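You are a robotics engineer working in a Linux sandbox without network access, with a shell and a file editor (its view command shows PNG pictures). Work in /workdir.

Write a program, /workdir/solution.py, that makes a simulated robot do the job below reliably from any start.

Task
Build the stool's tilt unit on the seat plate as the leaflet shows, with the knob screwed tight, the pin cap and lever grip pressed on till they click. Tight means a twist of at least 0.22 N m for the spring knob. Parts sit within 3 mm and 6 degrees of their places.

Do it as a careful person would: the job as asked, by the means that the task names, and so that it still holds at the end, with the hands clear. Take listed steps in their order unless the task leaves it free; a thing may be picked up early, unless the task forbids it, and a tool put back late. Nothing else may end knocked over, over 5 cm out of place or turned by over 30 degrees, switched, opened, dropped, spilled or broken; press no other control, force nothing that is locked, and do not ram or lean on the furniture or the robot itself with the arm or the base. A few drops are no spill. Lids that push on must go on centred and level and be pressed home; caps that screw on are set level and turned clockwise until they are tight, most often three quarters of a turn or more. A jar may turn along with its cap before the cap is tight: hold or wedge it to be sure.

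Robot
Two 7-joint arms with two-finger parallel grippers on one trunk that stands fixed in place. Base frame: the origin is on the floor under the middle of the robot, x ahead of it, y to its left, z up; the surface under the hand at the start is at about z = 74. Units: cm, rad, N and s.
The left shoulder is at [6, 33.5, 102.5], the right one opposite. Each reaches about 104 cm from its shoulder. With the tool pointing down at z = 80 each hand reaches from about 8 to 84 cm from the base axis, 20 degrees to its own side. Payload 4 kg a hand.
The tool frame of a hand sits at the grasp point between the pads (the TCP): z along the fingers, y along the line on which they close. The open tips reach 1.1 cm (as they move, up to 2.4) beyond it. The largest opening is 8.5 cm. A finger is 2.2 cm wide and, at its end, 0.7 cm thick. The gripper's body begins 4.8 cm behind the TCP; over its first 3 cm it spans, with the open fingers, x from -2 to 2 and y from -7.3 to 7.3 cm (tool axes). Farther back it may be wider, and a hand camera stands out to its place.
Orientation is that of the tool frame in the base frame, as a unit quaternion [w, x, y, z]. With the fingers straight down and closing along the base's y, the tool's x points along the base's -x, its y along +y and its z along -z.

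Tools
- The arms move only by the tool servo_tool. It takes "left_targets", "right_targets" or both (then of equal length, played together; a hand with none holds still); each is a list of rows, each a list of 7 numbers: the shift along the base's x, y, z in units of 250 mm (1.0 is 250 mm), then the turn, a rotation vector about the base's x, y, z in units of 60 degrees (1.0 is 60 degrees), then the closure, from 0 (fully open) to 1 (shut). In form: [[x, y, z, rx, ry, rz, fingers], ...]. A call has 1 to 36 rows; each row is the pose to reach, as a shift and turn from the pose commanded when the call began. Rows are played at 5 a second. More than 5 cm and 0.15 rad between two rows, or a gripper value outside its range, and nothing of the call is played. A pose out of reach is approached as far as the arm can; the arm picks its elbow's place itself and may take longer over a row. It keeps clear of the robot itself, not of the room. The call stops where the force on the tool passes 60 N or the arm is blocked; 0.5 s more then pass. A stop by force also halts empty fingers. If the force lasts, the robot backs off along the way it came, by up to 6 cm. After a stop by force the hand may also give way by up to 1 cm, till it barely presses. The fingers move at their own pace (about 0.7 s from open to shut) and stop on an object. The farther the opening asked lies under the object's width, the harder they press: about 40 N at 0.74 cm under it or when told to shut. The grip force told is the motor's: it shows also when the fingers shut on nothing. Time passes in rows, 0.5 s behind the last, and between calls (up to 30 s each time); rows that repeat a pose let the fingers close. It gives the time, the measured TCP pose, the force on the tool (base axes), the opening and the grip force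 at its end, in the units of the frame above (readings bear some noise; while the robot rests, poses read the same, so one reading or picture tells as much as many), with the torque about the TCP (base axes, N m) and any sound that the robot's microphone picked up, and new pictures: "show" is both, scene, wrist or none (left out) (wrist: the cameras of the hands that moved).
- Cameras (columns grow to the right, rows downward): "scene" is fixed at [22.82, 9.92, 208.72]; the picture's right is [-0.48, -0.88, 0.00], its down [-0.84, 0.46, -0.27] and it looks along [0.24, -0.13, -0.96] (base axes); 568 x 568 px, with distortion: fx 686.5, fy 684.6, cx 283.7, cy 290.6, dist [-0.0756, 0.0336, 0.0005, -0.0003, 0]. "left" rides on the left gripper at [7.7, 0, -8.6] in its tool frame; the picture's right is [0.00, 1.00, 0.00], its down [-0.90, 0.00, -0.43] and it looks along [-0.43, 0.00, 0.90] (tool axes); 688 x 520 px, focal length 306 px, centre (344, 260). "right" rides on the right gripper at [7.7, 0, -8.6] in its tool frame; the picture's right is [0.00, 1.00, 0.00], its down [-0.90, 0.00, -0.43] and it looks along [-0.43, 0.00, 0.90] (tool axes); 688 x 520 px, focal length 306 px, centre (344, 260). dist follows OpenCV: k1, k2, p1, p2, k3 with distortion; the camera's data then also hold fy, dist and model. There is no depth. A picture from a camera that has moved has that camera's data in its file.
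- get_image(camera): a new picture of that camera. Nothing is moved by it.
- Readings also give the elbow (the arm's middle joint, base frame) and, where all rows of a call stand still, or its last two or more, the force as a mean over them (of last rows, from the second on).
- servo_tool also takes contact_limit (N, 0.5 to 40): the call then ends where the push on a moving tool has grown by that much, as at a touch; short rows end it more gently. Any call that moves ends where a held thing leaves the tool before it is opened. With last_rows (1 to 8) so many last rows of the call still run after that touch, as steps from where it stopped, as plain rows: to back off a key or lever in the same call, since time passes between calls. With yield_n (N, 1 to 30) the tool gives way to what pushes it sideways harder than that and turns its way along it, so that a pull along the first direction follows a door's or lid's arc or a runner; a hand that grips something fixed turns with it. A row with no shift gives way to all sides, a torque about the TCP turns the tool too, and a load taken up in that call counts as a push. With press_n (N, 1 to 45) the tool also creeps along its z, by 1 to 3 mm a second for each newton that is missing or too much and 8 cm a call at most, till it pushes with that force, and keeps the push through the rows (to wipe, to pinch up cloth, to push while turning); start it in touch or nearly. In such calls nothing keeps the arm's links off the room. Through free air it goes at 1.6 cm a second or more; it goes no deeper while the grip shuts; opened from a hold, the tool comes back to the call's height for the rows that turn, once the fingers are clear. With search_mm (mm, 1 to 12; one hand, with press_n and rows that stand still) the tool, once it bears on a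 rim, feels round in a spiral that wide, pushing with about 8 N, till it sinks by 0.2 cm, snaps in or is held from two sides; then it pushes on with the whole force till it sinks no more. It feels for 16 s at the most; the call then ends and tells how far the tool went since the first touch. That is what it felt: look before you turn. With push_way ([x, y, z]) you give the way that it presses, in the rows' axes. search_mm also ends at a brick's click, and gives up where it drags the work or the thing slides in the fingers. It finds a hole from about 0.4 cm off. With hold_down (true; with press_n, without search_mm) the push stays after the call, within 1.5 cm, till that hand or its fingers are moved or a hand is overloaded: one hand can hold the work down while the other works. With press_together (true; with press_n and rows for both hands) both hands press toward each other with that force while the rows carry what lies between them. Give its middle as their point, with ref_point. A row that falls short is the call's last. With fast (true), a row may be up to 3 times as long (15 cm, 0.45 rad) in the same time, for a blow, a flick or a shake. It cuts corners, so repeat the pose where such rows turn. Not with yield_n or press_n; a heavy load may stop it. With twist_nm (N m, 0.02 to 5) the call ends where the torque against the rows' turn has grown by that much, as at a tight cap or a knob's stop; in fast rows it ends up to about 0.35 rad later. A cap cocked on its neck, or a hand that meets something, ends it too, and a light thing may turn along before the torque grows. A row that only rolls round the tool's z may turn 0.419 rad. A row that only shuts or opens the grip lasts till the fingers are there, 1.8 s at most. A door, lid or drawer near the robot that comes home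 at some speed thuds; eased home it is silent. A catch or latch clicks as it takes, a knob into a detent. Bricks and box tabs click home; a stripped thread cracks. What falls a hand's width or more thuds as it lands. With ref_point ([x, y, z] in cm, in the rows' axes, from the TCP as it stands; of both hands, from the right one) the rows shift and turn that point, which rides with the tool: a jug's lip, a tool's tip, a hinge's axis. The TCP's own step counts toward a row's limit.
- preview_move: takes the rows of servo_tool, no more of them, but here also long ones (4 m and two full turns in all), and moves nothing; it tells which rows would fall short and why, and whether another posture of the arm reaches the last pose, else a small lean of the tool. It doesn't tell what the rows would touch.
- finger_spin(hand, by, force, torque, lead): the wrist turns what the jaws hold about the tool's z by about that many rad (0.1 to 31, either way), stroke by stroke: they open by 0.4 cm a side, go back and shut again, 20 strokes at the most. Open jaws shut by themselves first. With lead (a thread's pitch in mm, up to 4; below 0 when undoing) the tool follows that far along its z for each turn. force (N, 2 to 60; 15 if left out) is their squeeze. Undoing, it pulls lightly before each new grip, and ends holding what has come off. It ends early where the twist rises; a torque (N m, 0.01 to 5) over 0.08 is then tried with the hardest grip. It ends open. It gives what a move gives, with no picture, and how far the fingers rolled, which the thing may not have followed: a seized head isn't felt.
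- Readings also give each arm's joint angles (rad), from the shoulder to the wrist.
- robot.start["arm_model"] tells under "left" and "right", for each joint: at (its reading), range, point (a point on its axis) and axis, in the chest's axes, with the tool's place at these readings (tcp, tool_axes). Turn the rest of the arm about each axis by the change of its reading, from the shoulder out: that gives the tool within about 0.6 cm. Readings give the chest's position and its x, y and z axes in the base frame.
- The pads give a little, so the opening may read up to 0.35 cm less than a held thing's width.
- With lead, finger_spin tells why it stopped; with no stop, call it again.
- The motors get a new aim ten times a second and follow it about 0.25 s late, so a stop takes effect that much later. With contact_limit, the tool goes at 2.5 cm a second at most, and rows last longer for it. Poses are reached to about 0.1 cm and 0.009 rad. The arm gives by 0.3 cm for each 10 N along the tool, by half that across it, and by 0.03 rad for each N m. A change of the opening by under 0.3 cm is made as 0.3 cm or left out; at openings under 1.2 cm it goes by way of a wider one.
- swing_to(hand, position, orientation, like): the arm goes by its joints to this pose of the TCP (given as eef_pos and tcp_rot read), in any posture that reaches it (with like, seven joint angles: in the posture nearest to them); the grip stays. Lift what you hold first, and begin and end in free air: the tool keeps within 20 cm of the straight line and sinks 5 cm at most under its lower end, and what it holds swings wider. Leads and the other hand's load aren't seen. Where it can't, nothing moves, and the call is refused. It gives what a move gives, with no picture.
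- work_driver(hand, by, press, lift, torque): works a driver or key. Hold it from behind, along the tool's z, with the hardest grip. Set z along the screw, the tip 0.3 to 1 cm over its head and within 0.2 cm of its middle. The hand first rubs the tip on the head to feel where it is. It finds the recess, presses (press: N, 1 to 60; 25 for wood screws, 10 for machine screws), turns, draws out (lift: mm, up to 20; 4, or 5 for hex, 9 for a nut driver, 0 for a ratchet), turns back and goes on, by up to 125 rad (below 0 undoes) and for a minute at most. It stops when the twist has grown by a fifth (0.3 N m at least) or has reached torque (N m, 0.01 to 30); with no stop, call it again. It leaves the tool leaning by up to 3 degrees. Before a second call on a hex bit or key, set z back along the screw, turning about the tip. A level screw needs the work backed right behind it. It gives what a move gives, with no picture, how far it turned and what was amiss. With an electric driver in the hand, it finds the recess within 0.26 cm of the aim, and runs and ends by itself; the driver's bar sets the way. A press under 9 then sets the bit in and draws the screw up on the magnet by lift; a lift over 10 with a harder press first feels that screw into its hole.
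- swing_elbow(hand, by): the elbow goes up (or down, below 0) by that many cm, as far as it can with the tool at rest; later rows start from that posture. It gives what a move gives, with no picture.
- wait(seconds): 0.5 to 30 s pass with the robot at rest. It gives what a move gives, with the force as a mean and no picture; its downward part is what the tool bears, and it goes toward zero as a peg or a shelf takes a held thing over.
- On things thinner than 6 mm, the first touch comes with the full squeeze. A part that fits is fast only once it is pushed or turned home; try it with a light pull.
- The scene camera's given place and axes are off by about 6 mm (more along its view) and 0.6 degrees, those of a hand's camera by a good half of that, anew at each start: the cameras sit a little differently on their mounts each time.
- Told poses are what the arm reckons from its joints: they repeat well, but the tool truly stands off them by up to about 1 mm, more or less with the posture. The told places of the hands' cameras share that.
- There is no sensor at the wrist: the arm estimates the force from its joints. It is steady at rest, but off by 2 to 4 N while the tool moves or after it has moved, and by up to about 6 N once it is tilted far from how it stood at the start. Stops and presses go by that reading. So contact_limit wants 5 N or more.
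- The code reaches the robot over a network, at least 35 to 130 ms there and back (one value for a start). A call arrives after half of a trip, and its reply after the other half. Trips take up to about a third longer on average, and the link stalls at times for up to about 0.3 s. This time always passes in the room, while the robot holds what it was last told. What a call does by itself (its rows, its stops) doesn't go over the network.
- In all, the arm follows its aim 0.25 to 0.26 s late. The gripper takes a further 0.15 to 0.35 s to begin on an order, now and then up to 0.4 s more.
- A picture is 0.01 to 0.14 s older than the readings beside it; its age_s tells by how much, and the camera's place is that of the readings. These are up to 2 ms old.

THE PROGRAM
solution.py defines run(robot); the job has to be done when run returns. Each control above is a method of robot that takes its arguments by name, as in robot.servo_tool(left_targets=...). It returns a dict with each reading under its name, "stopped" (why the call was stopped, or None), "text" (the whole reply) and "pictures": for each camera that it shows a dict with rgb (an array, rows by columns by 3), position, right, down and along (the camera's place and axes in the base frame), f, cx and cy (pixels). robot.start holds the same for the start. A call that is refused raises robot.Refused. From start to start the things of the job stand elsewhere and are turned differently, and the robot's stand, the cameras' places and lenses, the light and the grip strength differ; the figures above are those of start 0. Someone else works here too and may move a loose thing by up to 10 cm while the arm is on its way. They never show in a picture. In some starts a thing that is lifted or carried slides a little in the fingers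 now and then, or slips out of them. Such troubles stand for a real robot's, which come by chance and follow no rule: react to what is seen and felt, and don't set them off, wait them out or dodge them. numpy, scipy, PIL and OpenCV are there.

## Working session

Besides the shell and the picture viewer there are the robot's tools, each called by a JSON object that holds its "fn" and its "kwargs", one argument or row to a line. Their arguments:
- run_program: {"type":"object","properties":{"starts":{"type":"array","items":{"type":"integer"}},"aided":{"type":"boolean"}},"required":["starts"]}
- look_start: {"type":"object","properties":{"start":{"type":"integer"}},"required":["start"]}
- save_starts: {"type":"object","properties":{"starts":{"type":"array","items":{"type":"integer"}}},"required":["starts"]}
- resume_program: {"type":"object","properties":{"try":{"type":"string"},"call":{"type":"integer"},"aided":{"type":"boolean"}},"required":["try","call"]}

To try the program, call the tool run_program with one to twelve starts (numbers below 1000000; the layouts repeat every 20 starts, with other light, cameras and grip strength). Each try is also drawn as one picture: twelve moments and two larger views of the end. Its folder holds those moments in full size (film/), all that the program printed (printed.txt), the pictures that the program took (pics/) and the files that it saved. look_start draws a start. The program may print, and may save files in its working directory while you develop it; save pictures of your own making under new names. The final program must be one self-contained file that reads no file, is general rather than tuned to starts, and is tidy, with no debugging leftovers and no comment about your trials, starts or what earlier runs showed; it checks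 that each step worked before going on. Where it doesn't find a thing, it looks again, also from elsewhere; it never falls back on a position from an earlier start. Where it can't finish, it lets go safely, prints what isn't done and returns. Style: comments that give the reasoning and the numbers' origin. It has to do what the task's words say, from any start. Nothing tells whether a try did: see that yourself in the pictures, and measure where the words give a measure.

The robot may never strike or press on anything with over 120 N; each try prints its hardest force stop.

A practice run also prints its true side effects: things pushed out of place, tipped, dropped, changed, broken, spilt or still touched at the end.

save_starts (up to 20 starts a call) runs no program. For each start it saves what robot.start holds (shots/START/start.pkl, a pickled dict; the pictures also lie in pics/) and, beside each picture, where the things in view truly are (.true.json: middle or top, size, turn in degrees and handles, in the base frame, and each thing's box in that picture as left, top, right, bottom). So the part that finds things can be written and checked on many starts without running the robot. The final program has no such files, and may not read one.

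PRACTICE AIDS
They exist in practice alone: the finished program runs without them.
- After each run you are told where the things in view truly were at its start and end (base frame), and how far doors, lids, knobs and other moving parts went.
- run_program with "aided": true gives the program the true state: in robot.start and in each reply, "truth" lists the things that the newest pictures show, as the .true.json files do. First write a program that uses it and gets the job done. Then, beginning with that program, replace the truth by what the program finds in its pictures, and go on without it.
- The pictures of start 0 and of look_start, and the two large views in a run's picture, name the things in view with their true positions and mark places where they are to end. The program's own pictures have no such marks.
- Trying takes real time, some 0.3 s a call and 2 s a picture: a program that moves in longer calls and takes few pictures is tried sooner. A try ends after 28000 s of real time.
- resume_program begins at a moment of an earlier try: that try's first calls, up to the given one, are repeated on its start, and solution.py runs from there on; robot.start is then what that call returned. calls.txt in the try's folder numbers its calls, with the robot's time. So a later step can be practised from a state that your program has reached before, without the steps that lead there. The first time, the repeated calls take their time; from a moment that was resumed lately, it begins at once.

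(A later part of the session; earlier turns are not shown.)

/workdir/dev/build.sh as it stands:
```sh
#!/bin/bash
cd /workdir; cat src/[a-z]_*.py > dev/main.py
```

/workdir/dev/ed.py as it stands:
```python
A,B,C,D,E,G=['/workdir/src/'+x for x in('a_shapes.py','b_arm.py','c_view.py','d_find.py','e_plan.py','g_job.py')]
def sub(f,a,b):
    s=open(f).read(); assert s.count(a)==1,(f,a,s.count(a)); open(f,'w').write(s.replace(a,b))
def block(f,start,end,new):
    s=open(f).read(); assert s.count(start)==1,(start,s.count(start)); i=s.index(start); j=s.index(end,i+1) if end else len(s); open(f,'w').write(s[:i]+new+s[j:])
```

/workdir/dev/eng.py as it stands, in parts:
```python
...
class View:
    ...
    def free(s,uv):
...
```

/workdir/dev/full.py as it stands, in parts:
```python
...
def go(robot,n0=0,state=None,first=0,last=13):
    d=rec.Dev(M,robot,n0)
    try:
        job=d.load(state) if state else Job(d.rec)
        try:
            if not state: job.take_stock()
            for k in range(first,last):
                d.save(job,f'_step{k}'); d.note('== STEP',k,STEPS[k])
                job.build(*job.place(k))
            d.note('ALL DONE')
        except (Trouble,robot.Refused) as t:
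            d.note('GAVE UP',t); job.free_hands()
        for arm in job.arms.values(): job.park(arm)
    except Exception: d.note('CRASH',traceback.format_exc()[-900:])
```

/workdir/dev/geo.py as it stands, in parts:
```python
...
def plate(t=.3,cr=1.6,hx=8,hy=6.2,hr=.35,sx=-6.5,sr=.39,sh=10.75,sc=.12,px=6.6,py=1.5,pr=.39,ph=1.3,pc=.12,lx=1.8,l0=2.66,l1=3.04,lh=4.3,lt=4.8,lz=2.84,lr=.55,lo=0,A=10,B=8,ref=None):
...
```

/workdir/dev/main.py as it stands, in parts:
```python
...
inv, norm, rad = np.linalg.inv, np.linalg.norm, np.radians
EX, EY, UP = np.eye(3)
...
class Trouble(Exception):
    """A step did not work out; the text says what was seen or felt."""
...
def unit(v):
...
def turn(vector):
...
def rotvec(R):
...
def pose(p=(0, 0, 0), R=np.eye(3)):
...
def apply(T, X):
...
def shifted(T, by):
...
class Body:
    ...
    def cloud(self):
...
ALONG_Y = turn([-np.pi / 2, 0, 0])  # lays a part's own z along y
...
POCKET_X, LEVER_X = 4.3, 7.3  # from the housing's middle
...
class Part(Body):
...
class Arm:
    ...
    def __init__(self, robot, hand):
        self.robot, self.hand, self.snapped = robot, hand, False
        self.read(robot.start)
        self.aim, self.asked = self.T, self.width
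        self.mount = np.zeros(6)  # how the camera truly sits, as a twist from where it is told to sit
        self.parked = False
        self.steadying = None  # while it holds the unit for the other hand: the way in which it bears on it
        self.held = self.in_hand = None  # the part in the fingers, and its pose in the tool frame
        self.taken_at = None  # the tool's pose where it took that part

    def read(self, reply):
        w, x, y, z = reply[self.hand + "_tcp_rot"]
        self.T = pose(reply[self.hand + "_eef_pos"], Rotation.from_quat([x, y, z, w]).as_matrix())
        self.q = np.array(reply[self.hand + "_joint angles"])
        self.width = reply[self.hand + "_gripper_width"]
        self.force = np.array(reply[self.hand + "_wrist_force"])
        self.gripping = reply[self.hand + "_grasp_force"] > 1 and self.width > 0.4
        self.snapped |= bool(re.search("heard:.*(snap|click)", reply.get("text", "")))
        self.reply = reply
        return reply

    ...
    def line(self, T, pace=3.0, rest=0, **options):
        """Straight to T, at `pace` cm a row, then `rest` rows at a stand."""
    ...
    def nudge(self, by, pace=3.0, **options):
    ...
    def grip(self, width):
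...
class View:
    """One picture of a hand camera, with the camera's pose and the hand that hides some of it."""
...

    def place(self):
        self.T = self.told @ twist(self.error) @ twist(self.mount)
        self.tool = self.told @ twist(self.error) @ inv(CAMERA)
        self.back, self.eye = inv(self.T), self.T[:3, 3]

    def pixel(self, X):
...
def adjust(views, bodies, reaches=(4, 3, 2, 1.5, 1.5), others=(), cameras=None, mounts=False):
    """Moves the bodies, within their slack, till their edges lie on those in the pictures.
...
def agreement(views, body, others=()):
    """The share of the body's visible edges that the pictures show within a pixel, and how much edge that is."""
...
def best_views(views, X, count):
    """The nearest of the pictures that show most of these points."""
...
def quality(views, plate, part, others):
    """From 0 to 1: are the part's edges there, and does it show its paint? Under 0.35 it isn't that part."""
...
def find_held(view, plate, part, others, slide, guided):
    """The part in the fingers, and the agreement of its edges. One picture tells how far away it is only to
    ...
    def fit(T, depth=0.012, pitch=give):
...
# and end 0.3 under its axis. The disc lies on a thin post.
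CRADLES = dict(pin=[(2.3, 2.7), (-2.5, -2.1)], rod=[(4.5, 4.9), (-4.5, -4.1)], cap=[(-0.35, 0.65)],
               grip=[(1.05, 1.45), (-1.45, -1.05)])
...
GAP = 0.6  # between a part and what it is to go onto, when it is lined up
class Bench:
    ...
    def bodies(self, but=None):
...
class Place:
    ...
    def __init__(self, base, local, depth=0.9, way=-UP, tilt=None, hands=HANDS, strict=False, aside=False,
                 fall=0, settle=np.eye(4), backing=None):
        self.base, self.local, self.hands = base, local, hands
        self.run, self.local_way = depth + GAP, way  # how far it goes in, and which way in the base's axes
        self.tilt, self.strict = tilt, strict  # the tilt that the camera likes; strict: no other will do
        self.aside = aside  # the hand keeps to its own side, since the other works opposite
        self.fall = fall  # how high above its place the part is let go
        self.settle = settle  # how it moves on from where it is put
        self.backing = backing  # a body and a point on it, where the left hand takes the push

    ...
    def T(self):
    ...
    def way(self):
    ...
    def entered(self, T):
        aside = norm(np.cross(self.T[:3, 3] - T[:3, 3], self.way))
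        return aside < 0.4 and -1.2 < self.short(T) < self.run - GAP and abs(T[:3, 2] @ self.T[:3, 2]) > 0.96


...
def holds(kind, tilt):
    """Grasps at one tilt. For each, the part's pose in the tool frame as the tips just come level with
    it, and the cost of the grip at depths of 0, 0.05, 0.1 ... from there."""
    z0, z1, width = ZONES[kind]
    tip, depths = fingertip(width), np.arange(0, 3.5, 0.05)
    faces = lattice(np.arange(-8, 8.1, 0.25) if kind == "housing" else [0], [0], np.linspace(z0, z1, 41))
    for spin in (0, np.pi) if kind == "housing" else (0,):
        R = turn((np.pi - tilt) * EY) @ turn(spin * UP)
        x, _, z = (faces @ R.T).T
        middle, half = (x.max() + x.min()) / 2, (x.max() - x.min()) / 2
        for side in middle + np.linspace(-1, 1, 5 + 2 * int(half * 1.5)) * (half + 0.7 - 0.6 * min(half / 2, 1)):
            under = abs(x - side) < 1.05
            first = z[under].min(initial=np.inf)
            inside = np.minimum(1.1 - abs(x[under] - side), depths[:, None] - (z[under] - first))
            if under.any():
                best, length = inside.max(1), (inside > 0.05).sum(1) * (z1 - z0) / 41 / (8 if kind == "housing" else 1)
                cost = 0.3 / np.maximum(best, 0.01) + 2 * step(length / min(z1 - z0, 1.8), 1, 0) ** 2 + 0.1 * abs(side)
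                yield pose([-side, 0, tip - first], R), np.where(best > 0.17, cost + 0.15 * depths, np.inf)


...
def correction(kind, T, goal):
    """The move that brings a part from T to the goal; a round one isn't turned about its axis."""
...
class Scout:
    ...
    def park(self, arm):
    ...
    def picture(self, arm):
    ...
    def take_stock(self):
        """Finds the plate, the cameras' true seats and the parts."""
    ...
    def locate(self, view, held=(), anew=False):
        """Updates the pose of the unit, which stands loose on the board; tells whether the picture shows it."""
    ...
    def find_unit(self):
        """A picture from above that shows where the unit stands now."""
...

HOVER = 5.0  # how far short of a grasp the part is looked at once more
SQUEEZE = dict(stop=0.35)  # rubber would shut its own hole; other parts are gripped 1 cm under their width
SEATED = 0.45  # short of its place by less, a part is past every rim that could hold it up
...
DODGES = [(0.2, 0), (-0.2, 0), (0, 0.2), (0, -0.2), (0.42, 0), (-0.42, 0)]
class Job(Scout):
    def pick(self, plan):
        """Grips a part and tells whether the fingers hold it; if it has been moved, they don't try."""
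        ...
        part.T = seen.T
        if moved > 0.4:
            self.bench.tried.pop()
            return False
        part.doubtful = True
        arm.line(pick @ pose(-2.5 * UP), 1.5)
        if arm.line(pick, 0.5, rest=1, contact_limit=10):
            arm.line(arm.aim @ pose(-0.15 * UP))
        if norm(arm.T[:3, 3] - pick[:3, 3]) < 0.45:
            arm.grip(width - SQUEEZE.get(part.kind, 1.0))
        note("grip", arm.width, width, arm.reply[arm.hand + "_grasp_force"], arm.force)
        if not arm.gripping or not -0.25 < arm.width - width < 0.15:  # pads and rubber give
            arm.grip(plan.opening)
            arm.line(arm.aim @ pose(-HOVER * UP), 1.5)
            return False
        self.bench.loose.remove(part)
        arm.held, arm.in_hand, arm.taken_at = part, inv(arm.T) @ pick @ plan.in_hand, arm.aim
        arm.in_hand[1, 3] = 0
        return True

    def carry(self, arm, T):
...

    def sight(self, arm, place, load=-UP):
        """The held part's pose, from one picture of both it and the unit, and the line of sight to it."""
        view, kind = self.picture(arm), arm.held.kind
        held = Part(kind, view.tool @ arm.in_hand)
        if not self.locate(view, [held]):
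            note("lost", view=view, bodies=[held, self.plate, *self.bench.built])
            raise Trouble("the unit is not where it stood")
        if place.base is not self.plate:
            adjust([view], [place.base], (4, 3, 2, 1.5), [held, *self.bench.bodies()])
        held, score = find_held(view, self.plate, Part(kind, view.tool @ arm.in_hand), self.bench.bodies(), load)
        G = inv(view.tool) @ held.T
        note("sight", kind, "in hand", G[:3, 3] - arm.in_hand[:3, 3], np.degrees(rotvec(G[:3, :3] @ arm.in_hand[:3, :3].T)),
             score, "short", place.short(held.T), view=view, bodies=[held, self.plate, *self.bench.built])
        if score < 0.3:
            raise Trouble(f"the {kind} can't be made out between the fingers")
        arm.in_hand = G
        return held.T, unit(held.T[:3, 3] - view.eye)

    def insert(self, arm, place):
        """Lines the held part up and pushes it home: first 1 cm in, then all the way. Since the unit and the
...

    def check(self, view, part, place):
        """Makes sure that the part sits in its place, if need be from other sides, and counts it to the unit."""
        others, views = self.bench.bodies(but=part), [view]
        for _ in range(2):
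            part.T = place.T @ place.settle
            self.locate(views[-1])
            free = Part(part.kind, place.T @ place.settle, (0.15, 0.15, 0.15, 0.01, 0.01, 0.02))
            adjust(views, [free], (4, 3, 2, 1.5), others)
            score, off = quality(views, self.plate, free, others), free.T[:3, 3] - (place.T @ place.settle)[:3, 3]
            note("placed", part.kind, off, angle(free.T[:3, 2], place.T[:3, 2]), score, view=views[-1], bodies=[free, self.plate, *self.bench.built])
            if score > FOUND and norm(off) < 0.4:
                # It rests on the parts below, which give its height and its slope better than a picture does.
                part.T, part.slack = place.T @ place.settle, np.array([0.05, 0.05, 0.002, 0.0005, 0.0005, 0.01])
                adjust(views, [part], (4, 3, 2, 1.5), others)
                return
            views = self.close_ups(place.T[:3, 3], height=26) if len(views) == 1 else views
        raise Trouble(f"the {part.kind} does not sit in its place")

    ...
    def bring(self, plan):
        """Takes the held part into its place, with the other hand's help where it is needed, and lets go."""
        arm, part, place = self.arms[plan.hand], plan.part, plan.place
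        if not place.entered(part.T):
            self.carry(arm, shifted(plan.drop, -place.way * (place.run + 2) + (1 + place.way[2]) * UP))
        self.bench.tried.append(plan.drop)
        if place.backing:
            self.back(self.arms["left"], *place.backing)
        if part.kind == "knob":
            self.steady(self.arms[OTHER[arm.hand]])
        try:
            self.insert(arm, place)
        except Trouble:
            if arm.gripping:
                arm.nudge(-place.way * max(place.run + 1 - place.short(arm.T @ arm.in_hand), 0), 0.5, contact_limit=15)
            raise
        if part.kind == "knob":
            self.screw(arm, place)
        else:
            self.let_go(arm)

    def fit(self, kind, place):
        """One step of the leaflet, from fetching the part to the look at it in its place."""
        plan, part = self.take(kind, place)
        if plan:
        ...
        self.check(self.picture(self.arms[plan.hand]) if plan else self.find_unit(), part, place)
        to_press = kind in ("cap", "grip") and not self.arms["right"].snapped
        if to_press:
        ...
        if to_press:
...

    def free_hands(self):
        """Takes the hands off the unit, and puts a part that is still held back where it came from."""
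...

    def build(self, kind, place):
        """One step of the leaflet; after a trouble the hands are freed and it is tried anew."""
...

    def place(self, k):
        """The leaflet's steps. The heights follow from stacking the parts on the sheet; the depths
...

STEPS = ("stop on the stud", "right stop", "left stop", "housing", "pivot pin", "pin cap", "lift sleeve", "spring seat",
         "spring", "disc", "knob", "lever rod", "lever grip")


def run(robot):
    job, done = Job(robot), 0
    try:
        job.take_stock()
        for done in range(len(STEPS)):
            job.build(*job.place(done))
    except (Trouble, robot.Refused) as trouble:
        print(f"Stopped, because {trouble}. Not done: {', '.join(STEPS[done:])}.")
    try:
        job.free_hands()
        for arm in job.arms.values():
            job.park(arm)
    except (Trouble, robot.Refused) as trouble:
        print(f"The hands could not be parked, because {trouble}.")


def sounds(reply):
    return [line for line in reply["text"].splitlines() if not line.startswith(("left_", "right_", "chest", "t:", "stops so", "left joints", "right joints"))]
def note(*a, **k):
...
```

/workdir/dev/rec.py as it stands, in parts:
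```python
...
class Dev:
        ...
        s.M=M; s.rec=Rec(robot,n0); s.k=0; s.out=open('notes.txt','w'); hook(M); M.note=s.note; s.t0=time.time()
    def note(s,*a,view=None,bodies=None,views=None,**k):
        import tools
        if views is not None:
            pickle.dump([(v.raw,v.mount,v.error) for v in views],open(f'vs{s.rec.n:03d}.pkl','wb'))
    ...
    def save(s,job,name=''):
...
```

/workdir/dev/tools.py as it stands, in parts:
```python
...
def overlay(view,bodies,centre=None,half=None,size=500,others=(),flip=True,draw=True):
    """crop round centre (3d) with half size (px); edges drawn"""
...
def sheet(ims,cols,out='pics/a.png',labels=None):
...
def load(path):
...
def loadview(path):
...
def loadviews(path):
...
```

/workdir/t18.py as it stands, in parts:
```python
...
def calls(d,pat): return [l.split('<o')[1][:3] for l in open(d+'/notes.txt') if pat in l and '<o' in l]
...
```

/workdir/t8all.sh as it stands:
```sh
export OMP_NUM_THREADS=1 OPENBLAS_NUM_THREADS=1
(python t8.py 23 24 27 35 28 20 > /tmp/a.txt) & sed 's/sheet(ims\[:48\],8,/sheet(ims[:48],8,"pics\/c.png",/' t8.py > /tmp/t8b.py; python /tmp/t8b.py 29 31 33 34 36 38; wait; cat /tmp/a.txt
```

View /workdir/pics/a.png

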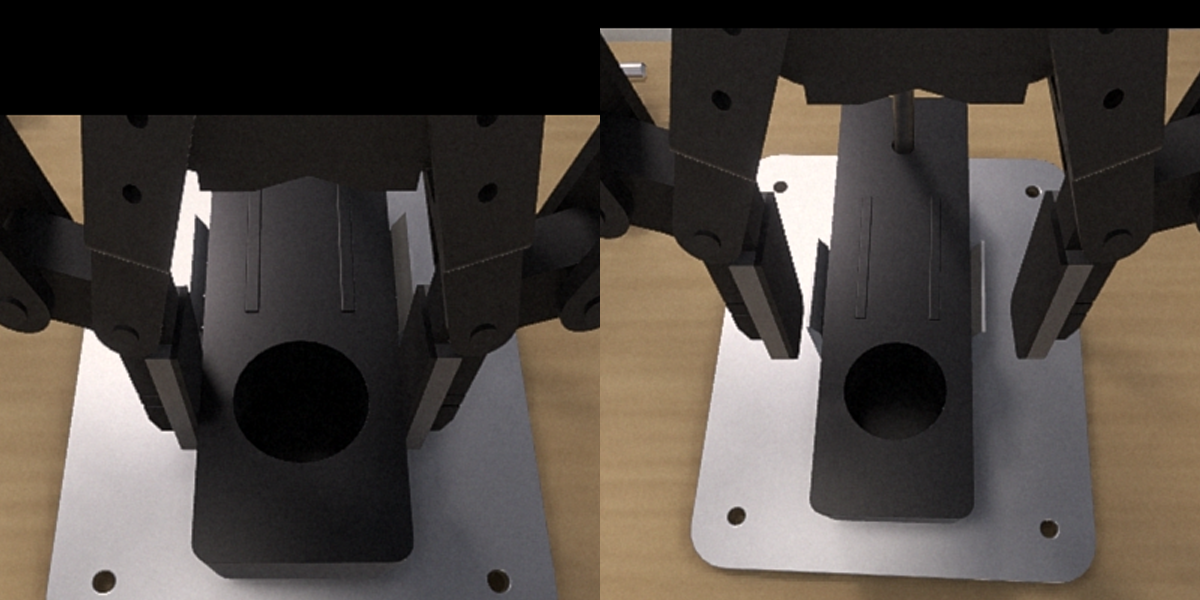

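```bash
cd /workdir; grep -h -A4 "plan cap" runs/027_start56/notes.txt | grep -E "plan|grip" | cut -c1-150; echo; for d in runs/02[67]_*; do grep -h -A3 "plan cap" $d/notes.txt | grep -E "plan|grip" | head -2 | sed -E 's/^\[[0-9]+ [0-9]+s\]//' | tr '\n' ' ' | cut -c1-140; echo; done; cat > t29.py <<'EOF'
import sys,glob; sys.path.insert(0,'dev')
from tools import *
from main import *
from t18 import calls
ims=[]
def cross(im,v,c,half,size,X,col):
    s=size/(2*half); p=(v.pixel(X)-v.pixel(c))*s+size/2; p=size-1-p
    for q in p: cv2.circle(im,(int(q[0]),int(q[1])),1,col,-1)
for st in (56,44,54):
    d=f'runs/027_start{st}'; job=load(glob.glob(d+'/state*_step0.pkl')[0])
    cap=[p for p in job.bench.loose if p.kind=='cap'][0]; c=cap.T[:3,3]
    print(st,apply(inv(job.plate.home),c),cap.T[:3,2])
    views=loadviews(sorted(glob.glob(d+'/vs0*.pkl'))[0])
    views=best_views(views,cap.cloud()[::9],3)+[loadview(f'{d}/v{calls(d,"hover cap")[0]}.pkl')[0]]
    X=np.vstack([f for f in job.bench.fixed if norm(f.mean(0)-c)<2] or [c])
    for v in views:
        half=3*v.f[0]/apply(v.back,c)[2]
        im=overlay(v,[cap],size=380,half=half,draw=False); cross(im,v,c,half,380,X[X[:,2]>X[:,2].max()-0.01],(0,255,0)); ims.append(im)
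sheet(ims,4)
EOF
python t29.py
```

```text
[165 585s] plan cap right 2.82 [-0.99  0.    2.39] [-0.94  0.    0.34] True 
[173 611s] grip 2.33 1.78 39.4 [ 1.4 -0.1  0.1] 
[187 635s] plan cap right 3.62 [-0.99  0.    2.39] [-0.94  0.    0.34] True 
[194 651s] grip 2.41 1.78 39.7 [ 2.3 -1.9  0.7] 
[208 674s] plan cap right 3.89 [-0.99  0.    2.34] [-0.94  0.    0.34] True 
[215 690s] grip 2.41 1.78 40.0 [ 2.  -1.3  0.4] 
[229 720s] plan cap right 1.55 [-0.15  0.    2.21] [1. 0. 0.] [-16.    12.     0.89] 
[236 733s] grip 1.78 1.78 34.6 [-0.4 -0.7  4.2] 
[254 775s] plan cap right 2.43 [-0.99  0.    2.34] [-0.94  0.    0.34] True 
[261 790s] grip 1.78 1.78 35.5 [ 0.9 -0.7  2. ] 

 plan cap right 2.82 [-0.99  0.    2.39] [-0.94  0.    0.34] True   grip 1.78 1.78 36.8 [-0.4  0.6  0.2]  

 plan cap right 3.78 [-0.96  0.    2.46] [-0.87  0.    0.5 ] True   grip 1.75 1.78 29.5 [ 1.6 -1.2  2.1]  

 plan cap right 2.82 [-0.99  0.    2.39] [-0.94  0.    0.34] True   grip 1.73 1.78 35.2 [-1.2 -0.2  0.5]  

 plan cap right 2.82 [-0.99  0.    2.39] [-0.94  0.    0.34] True   grip 1.72 1.78 31.4 [ 0.1 -0.6  0.8]  

 plan cap right 2.82 [-0.99  0.    2.39] [-0.94  0.    0.34] True   grip 1.76 1.78 36.4 [ 0.  -1.   1.7]  

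 plan cap right 2.82 [-0.99  0.    2.39] [-0.94  0.    0.34] True   grip 1.76 1.78 37.3 [-1.5 -1.7  2.3]  

 plan cap right 2.82 [-0.99  0.    2.39] [-0.94  0.    0.34] True   grip 1.71 1.78 31.6 [-0.7 -1.7 -0.7]  

 plan cap right 2.82 [-0.99  0.    2.39] [-0.94  0.    0.34] True   grip 2.36 1.78 40.5 [ 2.8 -0.1  0.2]  

 plan cap right 2.82 [-0.99  0.    2.39] [-0.94  0.    0.34] True   grip 1.77 1.78 40.2 [-0.4 -2.   0.4]  

 plan cap right 2.82 [-0.99  0.    2.39] [-0.94  0.    0.34] True   grip 1.76 1.78 31.0 [ 3.  -0.5  0.5]  

 plan cap right 2.82 [-0.99  0.    2.39] [-0.94  0.    0.34] True   grip 1.77 1.78 35.7 [ 0.6  0.4 -0.9]  

 plan cap right 2.82 [-0.99  0.    2.39] [-0.94  0.    0.34] True   grip 1.72 1.78 31.2 [3.1 3.2 0.5]  

 plan cap right 2.82 [-0.99  0.    2.39] [-0.94  0.    0.34] True   grip 1.76 1.78 26.4 [ 1.8 -0.8  0.7]  

 plan cap right 2.82 [-0.99  0.    2.39] [-0.94  0.    0.34] True   grip 2.33 1.78 39.4 [ 1.4 -0.1  0.1]  

 plan cap right 2.82 [-0.99  0.    2.39] [-0.94  0.    0.34] True   grip 1.76 1.78 31.0 [-0.5 -0.4  1.7]  

56 [ -8.598 -25.243   1.935] [0.015 1.    0.   ]
44 [ -8.598 -25.25    1.938] [ 0.01  1.   -0.  ]
54 [ -8.613 -25.231   1.997] [0.012 1.    0.   ]
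```

View /workdir/pics/a.png

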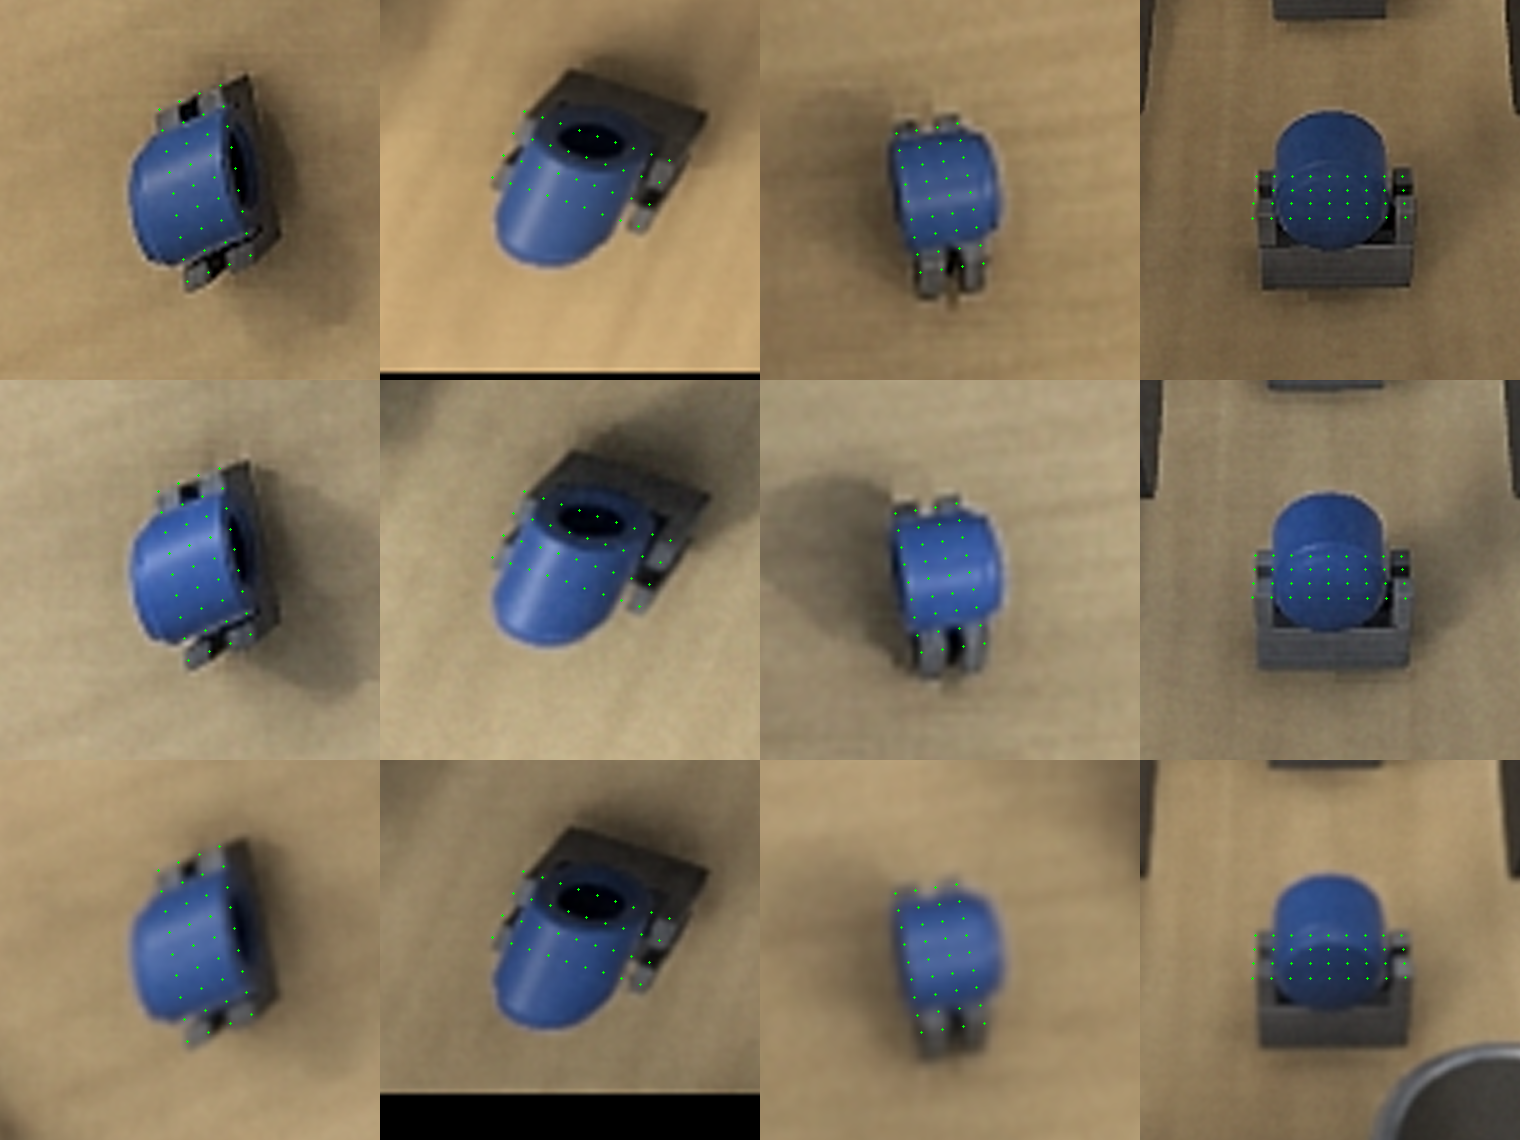

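```bash
cd /workdir; cat > /tmp/e.py <<'EOF'
import sys; sys.path.insert(0,'dev')
from ed import *
sub(E,'cap=[(-0.35, 0.65)]','cap=[(-0.5, 0.5)]')
sub(E,'''            if under.any():
''','''            if under.any() and (kind != "housing" or abs(side) < 5):  # held farther out, the housing droops
''')
sub(B,'''        self.read(robot.start)
        self.aim, self.asked = self.T, self.width
''','''        self.asked = robot.start[hand + "_gripper_width"]
        self.read(robot.start)
        self.aim = self.T
''')
sub(B,'''self.gripping = reply[self.hand + "_grasp_force"] > 1 and self.width > 0.4''',
 '''self.gripping = self.width > 0.4 and (reply[self.hand + "_grasp_force"] > 1 or self.width > self.asked + 0.5)''')
sub(G,'''        if norm(arm.T[:3, 3] - pick[:3, 3]) < 0.45:
            arm.grip(width - SQUEEZE.get(part.kind, 1.0))
        note("grip", arm.width, width, arm.reply[arm.hand + "_grasp_force"], arm.force)
        if not arm.gripping or not -0.25 < arm.width - width < 0.15:  # pads and rubber give
            arm.grip(plan.opening)
            arm.line(arm.aim @ pose(-HOVER * UP), 1.5)
            return False
        self.bench.loose.remove(part)
        arm.held, arm.in_hand, arm.taken_at = part, inv(arm.T) @ pick @ plan.in_hand, arm.aim
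        arm.in_hand[1, 3] = 0
        return True
''','''        for _ in range(3 if norm(arm.T[:3, 3] - pick[:3, 3]) < 0.45 else 0):
            arm.grip(width - SQUEEZE.get(part.kind, 1.0))
            excess = arm.width - width
            note("grip", arm.width, width, arm.reply[arm.hand + "_grasp_force"], arm.force)
            if arm.gripping and -0.25 < excess < 0.15:  # pads and rubber give
                self.bench.loose.remove(part)
                arm.held, arm.in_hand, arm.taken_at = part, inv(arm.T) @ pick @ plan.in_hand, arm.aim
                arm.in_hand[1, 3] = 0
                return True
            arm.grip(plan.opening)
            if excess < 0.15 or part.kind not in CRADLES:
                break
            arm.nudge(0.1 * UP, rest=1)  # the tips have caught the cradle
        arm.line(arm.aim @ pose(-HOVER * UP), 1.5)
        return False
''')
block(G,'    def sight(self','    def check(self','''    def sight(self, arm, place, slide=UP * -1, guided=False):
        """The held part's pose, from one picture of both it and the unit, and the line of sight to it."""
        view, kind = self.picture(arm), arm.held.kind
        held = Part(kind, view.tool @ arm.in_hand)
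        if not self.locate(view, [held]):
            note("lost", view=view, bodies=[held, self.plate, *self.bench.built])
            raise Trouble("the unit is not where it stood")
        if place.base is not self.plate:
            adjust([view], [place.base], (4, 3, 2, 1.5), [held, *self.bench.bodies()])
        held, score = find_held(view, self.plate, Part(kind, view.tool @ arm.in_hand), self.bench.bodies(), slide, guided)
        G = inv(view.tool) @ held.T
        note("sight", kind, "in hand", G[:3, 3] - arm.in_hand[:3, 3], np.degrees(rotvec(G[:3, :3] @ arm.in_hand[:3, :3].T)),
             score, "short", place.short(held.T), view=view, bodies=[held, self.plate, *self.bench.built])
        if score < 0.3:
            raise Trouble(f"the {kind} can't be made out between the fingers")
        arm.in_hand = G
        return held.T, unit(held.T[:3, 3] - view.eye)

    def insert(self, arm, place):
        """Lines the held part up and pushes it home: first 1 cm in, then all the way. Since the unit and the
        part may both give way to a push, it is a picture that tells how far the part got."""
        kind, dodges, aside = arm.held.kind, iter(DODGES), np.zeros(3)
        T, ray = self.sight(arm, place, guided=place.guides(arm.T @ arm.in_hand))
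        start = lambda: correction(kind, T, shifted(place.T, aside - place.way * min(place.short(T), place.run))) @ arm.T
        if not place.entered(T):
            arm.line(start(), 0.7, rest=2, contact_limit=10)
            T, ray = self.sight(arm, place)
        first = unit(ray - place.way * (ray @ place.way))
        for _ in range(len(DODGES) + 4):
            if place.entered(T) and place.short(T) < SEATED:
                return
            short, guided = min(place.short(T), place.run), place.guides(T)
            goal = place.depth - 1 if place.depth > 2.5 and not guided else 0
            arm.line(start(), 0.5, rest=1, contact_limit=15)
            arm.nudge(place.way * (short - goal + 0.25), 0.35, rest=2, contact_limit=8)
            note("in", goal, arm.force, arm.reply["stopped"], arm.width, sounds(arm.reply))
            T, _ = self.sight(arm, place, -place.way, guided)
            if place.short(T) > goal + SEATED or not place.entered(T):
                dodge = next(dodges, None)
                if dodge is None:
                    break
                aside, guided = dodge[0] * first + dodge[1] * np.cross(place.way, first), guided and place.guides(T)
                arm.line(shifted(arm.T, -place.way * max(GAP, 0 if guided else place.run - place.short(T))), 0.35, rest=2)
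                T, _ = self.sight(arm, place, guided=guided)
        raise Trouble(f"the {kind} does not go in")

    def withdraw(self, arm, place):
        """Draws a part back that doesn't go home, and tells whether it is free. One that is over half way in
        stays where it is, since pulling on a jammed part would drag the unit along."""
        T = arm.T @ arm.in_hand
        if place.entered(T) and place.short(T) < min(place.depth / 2, 2):
            return False
        arm.nudge(-place.way * max(place.run + 1 - place.short(T), 0), 0.5, rest=2, contact_limit=15)
        T = arm.T @ arm.in_hand
        self.locate(self.picture(arm), [Part(arm.held.kind, T)])
        return not place.entered(T)

''')
sub(G,'slide=UP * -1','slide=-UP')
sub(G,'''        except Trouble:
            if arm.gripping:
                arm.nudge(-place.way * max(place.run + 1 - place.short(arm.T @ arm.in_hand), 0), 0.5, contact_limit=15)
            raise
''','''        except Trouble:
            if not arm.gripping or self.withdraw(arm, place):
                raise
''')
sub(E,'''        self.run, self.local_way = depth + GAP, way  # how far it goes in, and which way in the base's axes
''','''        self.depth, self.local_way = depth, way  # how far it goes in, and which way in the base's axes
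        self.run = depth + GAP
''')
sub(E,'''self.short(T) < self.run - GAP and abs(T[:3, 2] @ self.T[:3, 2]) > 0.96
''','''self.short(T) < self.depth and abs(T[:3, 2] @ self.T[:3, 2]) > 0.96

    def guides(self, T):
        """Whether a part at T is so far in that the stud or the hole leads it."""
        return self.entered(T) and self.short(T) < self.depth - 0.5
''')
EOF
python /tmp/e.py; dev/build.sh; export OMP_NUM_THREADS=1 OPENBLAS_NUM_THREADS=1;  ls runs/01[01]_start* -d | tr '\n' ' '; bash t8all.sh
```

```text
runs/010_start23 runs/010_start28 runs/010_start35 runs/011_start20 runs/011_start24 runs/011_start27 runs/011_start29 runs/011_start31 runs/011_start33 runs/011_start34 runs/011_start36 runs/011_start38 29 31s  housing:0.83 stop:0.80 stop:0.77 stop:0.75 cap:0.65 spring:0.52 pin:0.75 knob:0.66 grip:0.75 disc:0.77 seat:0.78 rod:0.61 sleeve:0.67
31 28s  housing:0.81 stop:0.83 stop:0.82 stop:0.79 cap:0.66 spring:0.74 pin:0.71 knob:0.76 grip:0.82 disc:0.76 seat:0.77 rod:0.61 sleeve:0.66
33 25s  housing:0.78 stop:0.80 stop:0.77 stop:0.77 cap:0.68 spring:0.75 pin:0.74 knob:0.76 grip:0.83 disc:0.75 seat:0.76 rod:0.61 sleeve:0.68
34 26s  housing:0.78 stop:0.79 stop:0.77 stop:0.71 cap:0.60 spring:0.65 pin:0.69 knob:0.76 grip:0.73 disc:0.77 seat:0.73 rod:0.64 sleeve:0.62
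36 26s  housing:0.76 stop:0.79 stop:0.78 stop:0.61[e0.12 t28/15 y0.5] cap:0.59 spring:0.66 pin:0.59 knob:0.72[e0.31 t23/22 y-0.4] grip:0.79 disc:0.76 seat:0.58 rod:0.59 sleeve:0.61
38 28s  housing:0.82 stop:0.81 stop:0.77 stop:0.75 cap:0.67 spring:0.73 pin:0.76 knob:0.80 grip:0.68 disc:0.78 seat:0.77 rod:0.63 sleeve:0.70
23 31s  housing:0.83 stop:0.82 stop:0.72 stop:0.71 cap:0.68 spring:0.71 pin:0.75 knob:0.78 grip:0.81 disc:0.78 seat:0.78 rod:0.61 sleeve:0.66
28 27s  housing:0.73 stop:0.80 stop:0.78 stop:0.73 cap:0.63 spring:0.69 pin:0.65 knob:0.75 grip:0.79 disc:0.72 seat:0.63 rod:0.59 sleeve:0.60
35 25s  housing:0.78 stop:0.78 stop:0.75 stop:0.65 cap:0.63 spring:0.70 pin:0.62 knob:0.78 grip:0.73 disc:0.75 seat:0.58[e0.33 t13/0 y-0.2] rod:0.64 sleeve:0.65
20 26s  housing:0.74 stop:0.78 stop:0.72 stop:0.69 cap:0.58 spring:0.66 pin:0.62 knob:0.70 grip:0.73 disc:0.75 seat:0.55 rod:0.61 sleeve:0.60
24 25s  housing:0.81 stop:0.79 stop:0.73 stop:0.70[e0.25 t90/90 y1.0] cap:0.64 spring:0.67 pin:0.71 knob:0.72 grip:0.76 disc:0.78 seat:0.76 rod:0.63 sleeve:0.69
27 27s  housing:0.78 stop:0.78 stop:0.76 stop:0.71 cap:0.63 spring:0.71 pin:0.69 knob:0.75 grip:0.77 disc:0.76 seat:0.70 rod:0.63 sleeve:0.67
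```

```bash
cd /workdir; cat > /tmp/e.py <<'EOF'
import sys; sys.path.insert(0,'dev')
from ed import *
sub(G,'first), guided and place.guides(T)','first), place.guides(T)')
block(G,'    def build(self','    def place(self','''    def build(self):
        """Works through the leaflet. After a trouble the hands are freed and the step is tried anew."""
        built, troubles, tried, upset = self.bench.built, [0] * len(STEPS), [[] for _ in STEPS], False
        while len(built) < len(STEPS):
            k = len(built)
            note("== STEP", k, STEPS[k], job=not upset and self)
            kind, place = self.place(k)
            self.bench.tried = tried[k]
            if kind in PRESSED and not troubles[k]:
                self.arms["right"].snapped = False
            try:
                if upset:
                    self.free_hands()
                    self.find_unit()
                if upset and kind in PRESSED:  # the pin or rod may have been pulled along: look at it first
                    built[-1].doubtful = True
                    self.bench.loose.append(built.pop())
                else:
                    self.fit(kind, place)
                upset = False
            except (Trouble, self.robot.Refused) as trouble:
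                note("TROUBLE", trouble, [sounds(a.reply) for a in self.arms.values()])
                troubles[k], upset = troubles[k] + 1, True
                if troubles[k] > 5:
                    raise

''')
sub(G,'to_press = kind in ("cap", "grip") and','to_press = kind in PRESSED and')
block(G,'STEPS = ("stop on','def sounds(','''def run(robot):
    job = Job(robot)
    try:
        job.take_stock()
        job.build()
    except (Trouble, robot.Refused) as trouble:
        print(f"Stopped, because {trouble}. Not done: {', '.join(STEPS[len(job.plate.riders):])}.")
    try:
        job.free_hands()
        for arm in job.arms.values():
            job.park(arm)
    except (Trouble, robot.Refused) as trouble:
        print(f"The hands could not be parked, because {trouble}.")


''')
sub(G,'HOVER = 5.0','''STEPS = ("stop on the stud", "right stop", "left stop", "housing", "pivot pin", "pin cap", "lift sleeve", "spring seat",
         "spring", "disc", "knob", "lever rod", "lever grip")
PRESSED = ("cap", "grip")
HOVER = 5.0''')
sub('/workdir/dev/rec.py',"def note(s,*a,view=None,bodies=None,views=None,**k):\n        import tools\n","def note(s,*a,view=None,bodies=None,views=None,job=None,**k):\n        import tools\n        if job: s.save(job,f'_step{a[1]}')\n")
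sub('/workdir/dev/full.py',"""            for k in range(first,last):
                d.save(job,f'_step{k}'); d.note('== STEP',k,STEPS[k])
                job.build(*job.place(k))
""","""            job.build()
""")
EOF
python /tmp/e.py; dev/build.sh
cat > t30.py <<'EOF'
import sys,glob; sys.path.insert(0,'dev')
from tools import *
from main import *
from t18 import calls
ims=[];lab=[]
for d in sorted(glob.glob('runs/02[67]_start*')):
    job=load(glob.glob(d+'/state*_step0.pkl')[0])
    for c in calls(d,'placed rod'):
        v,b=loadview(f'{d}/v{c}.pkl'); b[1].home=job.plate.home
        hs=[x for x in b if getattr(x,'kind','')=='housing'][0]
        T=hs.T@pose([LEVER_X,-5.4,0],ALONG_Y)@pose(0.09*EY,turn(rad(1)*EX))
        free=Part('rod',T,(0.15,0.15,0.15,0.01,0.01,0.02)); adjust([v],[free],(4,3,2,1.5),b[1:])
        s=quality([v],b[1],free,b[1:]); print(d[-2:],c,(free.T-T)[:3,3],'%.2f'%s)
        if d[-2:] in('51','44','53'): ims.append(overlay(v,[free],size=500,half=130,others=b[1:])[:,130:-130]); lab.append(f'{d[-2:]} {c} {s:.2f}')
sheet(ims,6,labels=lab)
EOF
python t30.py
```

```text
40 474 [ 0.043  0.066 -0.092] 0.38
42 407 [ 0.137  0.087 -0.134] 0.31
42 419 [ 0.102 -0.078 -0.06 ] 0.77
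45 516 [ 0.038  0.049 -0.1  ] 0.28
44 359 [ 0.099  0.098 -0.134] 0.60
44 371 [ 0.155 -0.172 -0.023] 0.77
46 435 [ 0.048  0.106 -0.16 ] 0.48
47 437 [ 0.113  0.048 -0.093] 0.43
47 449 [ 0.09  -0.042 -0.055] 0.80
48 412 [ 0.025  0.066 -0.133] 0.14
49 449 [ 0.008  0.016 -0.134] 0.53
51 384 [-0.049  0.088 -0.026] 0.21
51 396 [-0.047 -0.027 -0.003] 0.41
53 512 [ 0.084  0.119 -0.101] 0.30
53 527 [ 0.098 -0.018 -0.034] 0.70
54 362 [ 0.023  0.144 -0.223] 0.22
54 374 [ 0.069 -0.145  0.029] 0.51
55 380 [ 0.05   0.004 -0.025] 0.22
56 488 [ 0.012  0.107 -0.139] 0.53
58 458 [ 0.013  0.133 -0.111] 0.11
58 470 [-0.017 -0.101  0.042] 0.41
58 523 [ 0.061 -0.092  0.037] 0.58
```

View /workdir/pics/a.png

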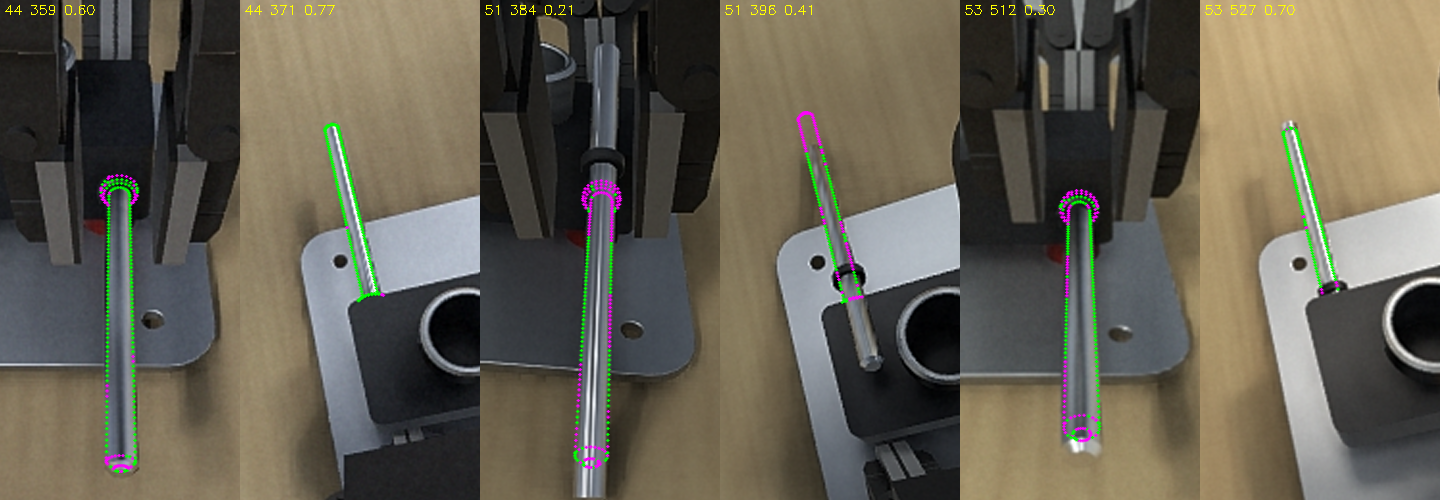

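```bash
cd /workdir; ls runs/027_start51/pics | tail -8; cat runs/027_start51/pics/$(ls runs/027_start51/pics | grep json | tail -1) | head -c 700; echo; grep -E "placed rod" runs/02[67]_*/notes.txt | cut -c1-120
```

```text
720_right.json
720_right.png
731_right.json
731_right.png
733_right.json
733_right.png
736_right.json
736_right.png
{"position": [75.34, -23.9, 86.28], "right": [-0.9996, -0.0289, -0.0027], "down": [-0.0249, 0.8075, 0.5893], "along": [-0.0149, 0.5891, -0.8079], "f": 305.8, "cx": 344.0, "cy": 260.0, "age_s": 0.025}
runs/026_start40/notes.txt:[474 2417s] placed rod [ 0.08  0.09 -0.12] 0.79 0.5 <o474>
runs/026_start42/notes.txt:[407 2185s] placed rod [ 0.01  0.32 -0.55] 1.11 0.35 <o407>
runs/026_start42/notes.txt:[419 2227s] placed rod [0.08 0.01 0.02] 0.77 0.57 <o419>
runs/026_start45/notes.txt:[516 2555s] placed rod [ 0.03 -0.13  0.16] 0.47 0.4 <o516>
runs/027_start44/notes.txt:[359 1985s] placed rod [ 0.1   0.16 -0.17] 1.22 0.11 <o359>
runs/027_start44/notes.txt:[371 2019s] placed rod [ 0.09 -0.04  0.05] 1.23 0.62 <o371>
runs/027_start46/notes.txt:[435 2285s] placed rod [ 0.04 -0.02  0.09] 1.13 0.42 <o435>
runs/027_start47/notes.txt:[437 2103s] placed rod [ 0.14  0.16 -0.25] 2.05 0.17 <o437>
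runs/027_start47/notes.txt:[449 2135s] placed rod [0.06 0.06 0.11] 1.19 0.58 <o449>
runs/027_start48/notes.txt:[412 2247s] placed rod [ 0.04  0.16 -0.2 ] 1.92 0.46 <o412>
runs/027_start49/notes.txt:[449 2187s] placed rod [-0.01 -0.11 -0.03] 0.35 0.53 <o449>
runs/027_start51/notes.txt:[384 2064s] placed rod [ 0.04  0.38 -0.45] 2.11 0.27 <o384>
runs/027_start51/notes.txt:[396 2095s] placed rod [-0.07  0.04  0.02] 3.39 0.41 <o396>
runs/027_start53/notes.txt:[512 2436s] placed rod [ 0.1   0.3  -0.32] 1.8 0.19 <o512>
runs/027_start53/notes.txt:[527 2482s] placed rod [0.08 0.   0.03] 0.52 0.53 <o527>
runs/027_start54/notes.txt:[362 1916s] placed rod [ 0.1   0.31 -0.45] 1.14 0.4 <o362>
runs/027_start54/notes.txt:[374 1950s] placed rod [ 0.04 -0.06  0.01] 1.16 0.37 <o374>
runs/027_start55/notes.txt:[380 1991s] placed rod [-0.04 -0.05  0.03] 0.49 0.37 <o380>
runs/027_start56/notes.txt:[488 2351s] placed rod [ 0.01 -0.15  0.2 ] 1.79 0.45 <o488>
runs/027_start58/notes.txt:[458 2342s] placed rod [ 0.05  0.16 -0.2 ] 1.59 0.2 <o458>
runs/027_start58/notes.txt:[470 2373s] placed rod [-0.05  0.03  0.3 ] 1.14 0.34 <o470>
runs/027_start58/notes.txt:[523 2500s] placed rod [ 0.06 -0.04  0.03] 1.04 0.65 <o523>
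```

```bash
cd /workdir; cat > t31.py <<'EOF'
import sys,glob; sys.path.insert(0,'dev')
from tools import *
from main import *
from t18 import calls
def before(d,v,job,n=3):
    fs=sorted(f for f in glob.glob(d+'/pics/*.json') if 'scene' not in f and 'true' not in f); js=[json.load(open(f)) for f in fs]
    i=[k for k,j in enumerate(js) if norm(np.array(j['position'])-v.told[:3,3])<0.02 and np.array_equal(cv2.imread(fs[k][:-4]+'png')[...,::-1],v.rgb)][0]
    out=[]
    for k in range(i-n+1,i):
        hand='left' if 'left' in fs[k] else 'right'
        out.append(View(dict(js[k],rgb=cv2.imread(fs[k][:-4]+'png')[...,::-1].copy()),hand,8.5,job.arms[hand].mount))
    return out+[v]
if __name__=='__main__':
  ims=[];lab=[]
  for st,c in ((42,419),(44,371),(47,449),(51,396),(53,527),(54,374),(58,470),(58,523)):
    d=glob.glob(f'runs/02[67]_start{st}')[0]; job=load(glob.glob(d+'/state*_step0.pkl')[0])
    v,b=loadview(f'{d}/v{c}.pkl'); b[1].home=job.plate.home; views=before(d,v,job)
    hs=[x for x in b if getattr(x,'kind','')=='housing'][0]
    T=hs.T@pose([LEVER_X,-5.4,0],ALONG_Y)@pose(0.09*EY,turn(rad(1)*EX))
    free=Part('rod',T,(0.15,0.15,0.15,0.01,0.01,0.02)); adjust(views,[free],(4,3,2,1.5),b[1:])
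    s=quality(views,b[1],free,b[1:]); print(st,c,(free.T-T)[:3,3],'%.2f'%s,'agree',np.round([agreement([w],free,b[1:])[0] for w in views],2),'qual',np.round([quality([w],b[1],free,b[1:]) for w in views],2))
    if st in(51,54,58,53): 
        for w in views: ims.append(overlay(w,[free],size=260,half=100,others=b[1:])); lab.append(f'{st} {c} {s:.2f}')
  sheet(ims,6,labels=lab)
EOF
python t31.py
```

```text
42 419 [ 0.047 -0.04  -0.022] 0.45 agree [0.48 0.51 0.63] qual [0.4  0.41 0.56]
44 371 [ 0.078 -0.036 -0.046] 0.48 agree [0.67 0.56 0.45] qual [0.55 0.38 0.37]
47 449 [ 0.065 -0.054 -0.058] 0.50 agree [0.54 0.48 0.79] qual [0.44 0.39 0.73]
51 396 [-0.055 -0.006 -0.014] 0.34 agree [0.32 0.49 0.46] qual [0.17 0.41 0.4 ]
53 527 [ 0.08   0.091 -0.087] 0.47 agree [0.45 0.54 0.76] qual [0.36 0.41 0.68]
54 374 [ 0.097 -0.082 -0.107] 0.47 agree [0.61 0.56 0.44] qual [0.52 0.45 0.36]
58 470 [ 0.117  0.035 -0.041] 0.32 agree [0.48 0.35 0.32] qual [0.38 0.23 0.25]
58 523 [ 0.075 -0.069  0.01 ] 0.44 agree [0.53 0.4  0.68] qual [0.44 0.36 0.62]
```

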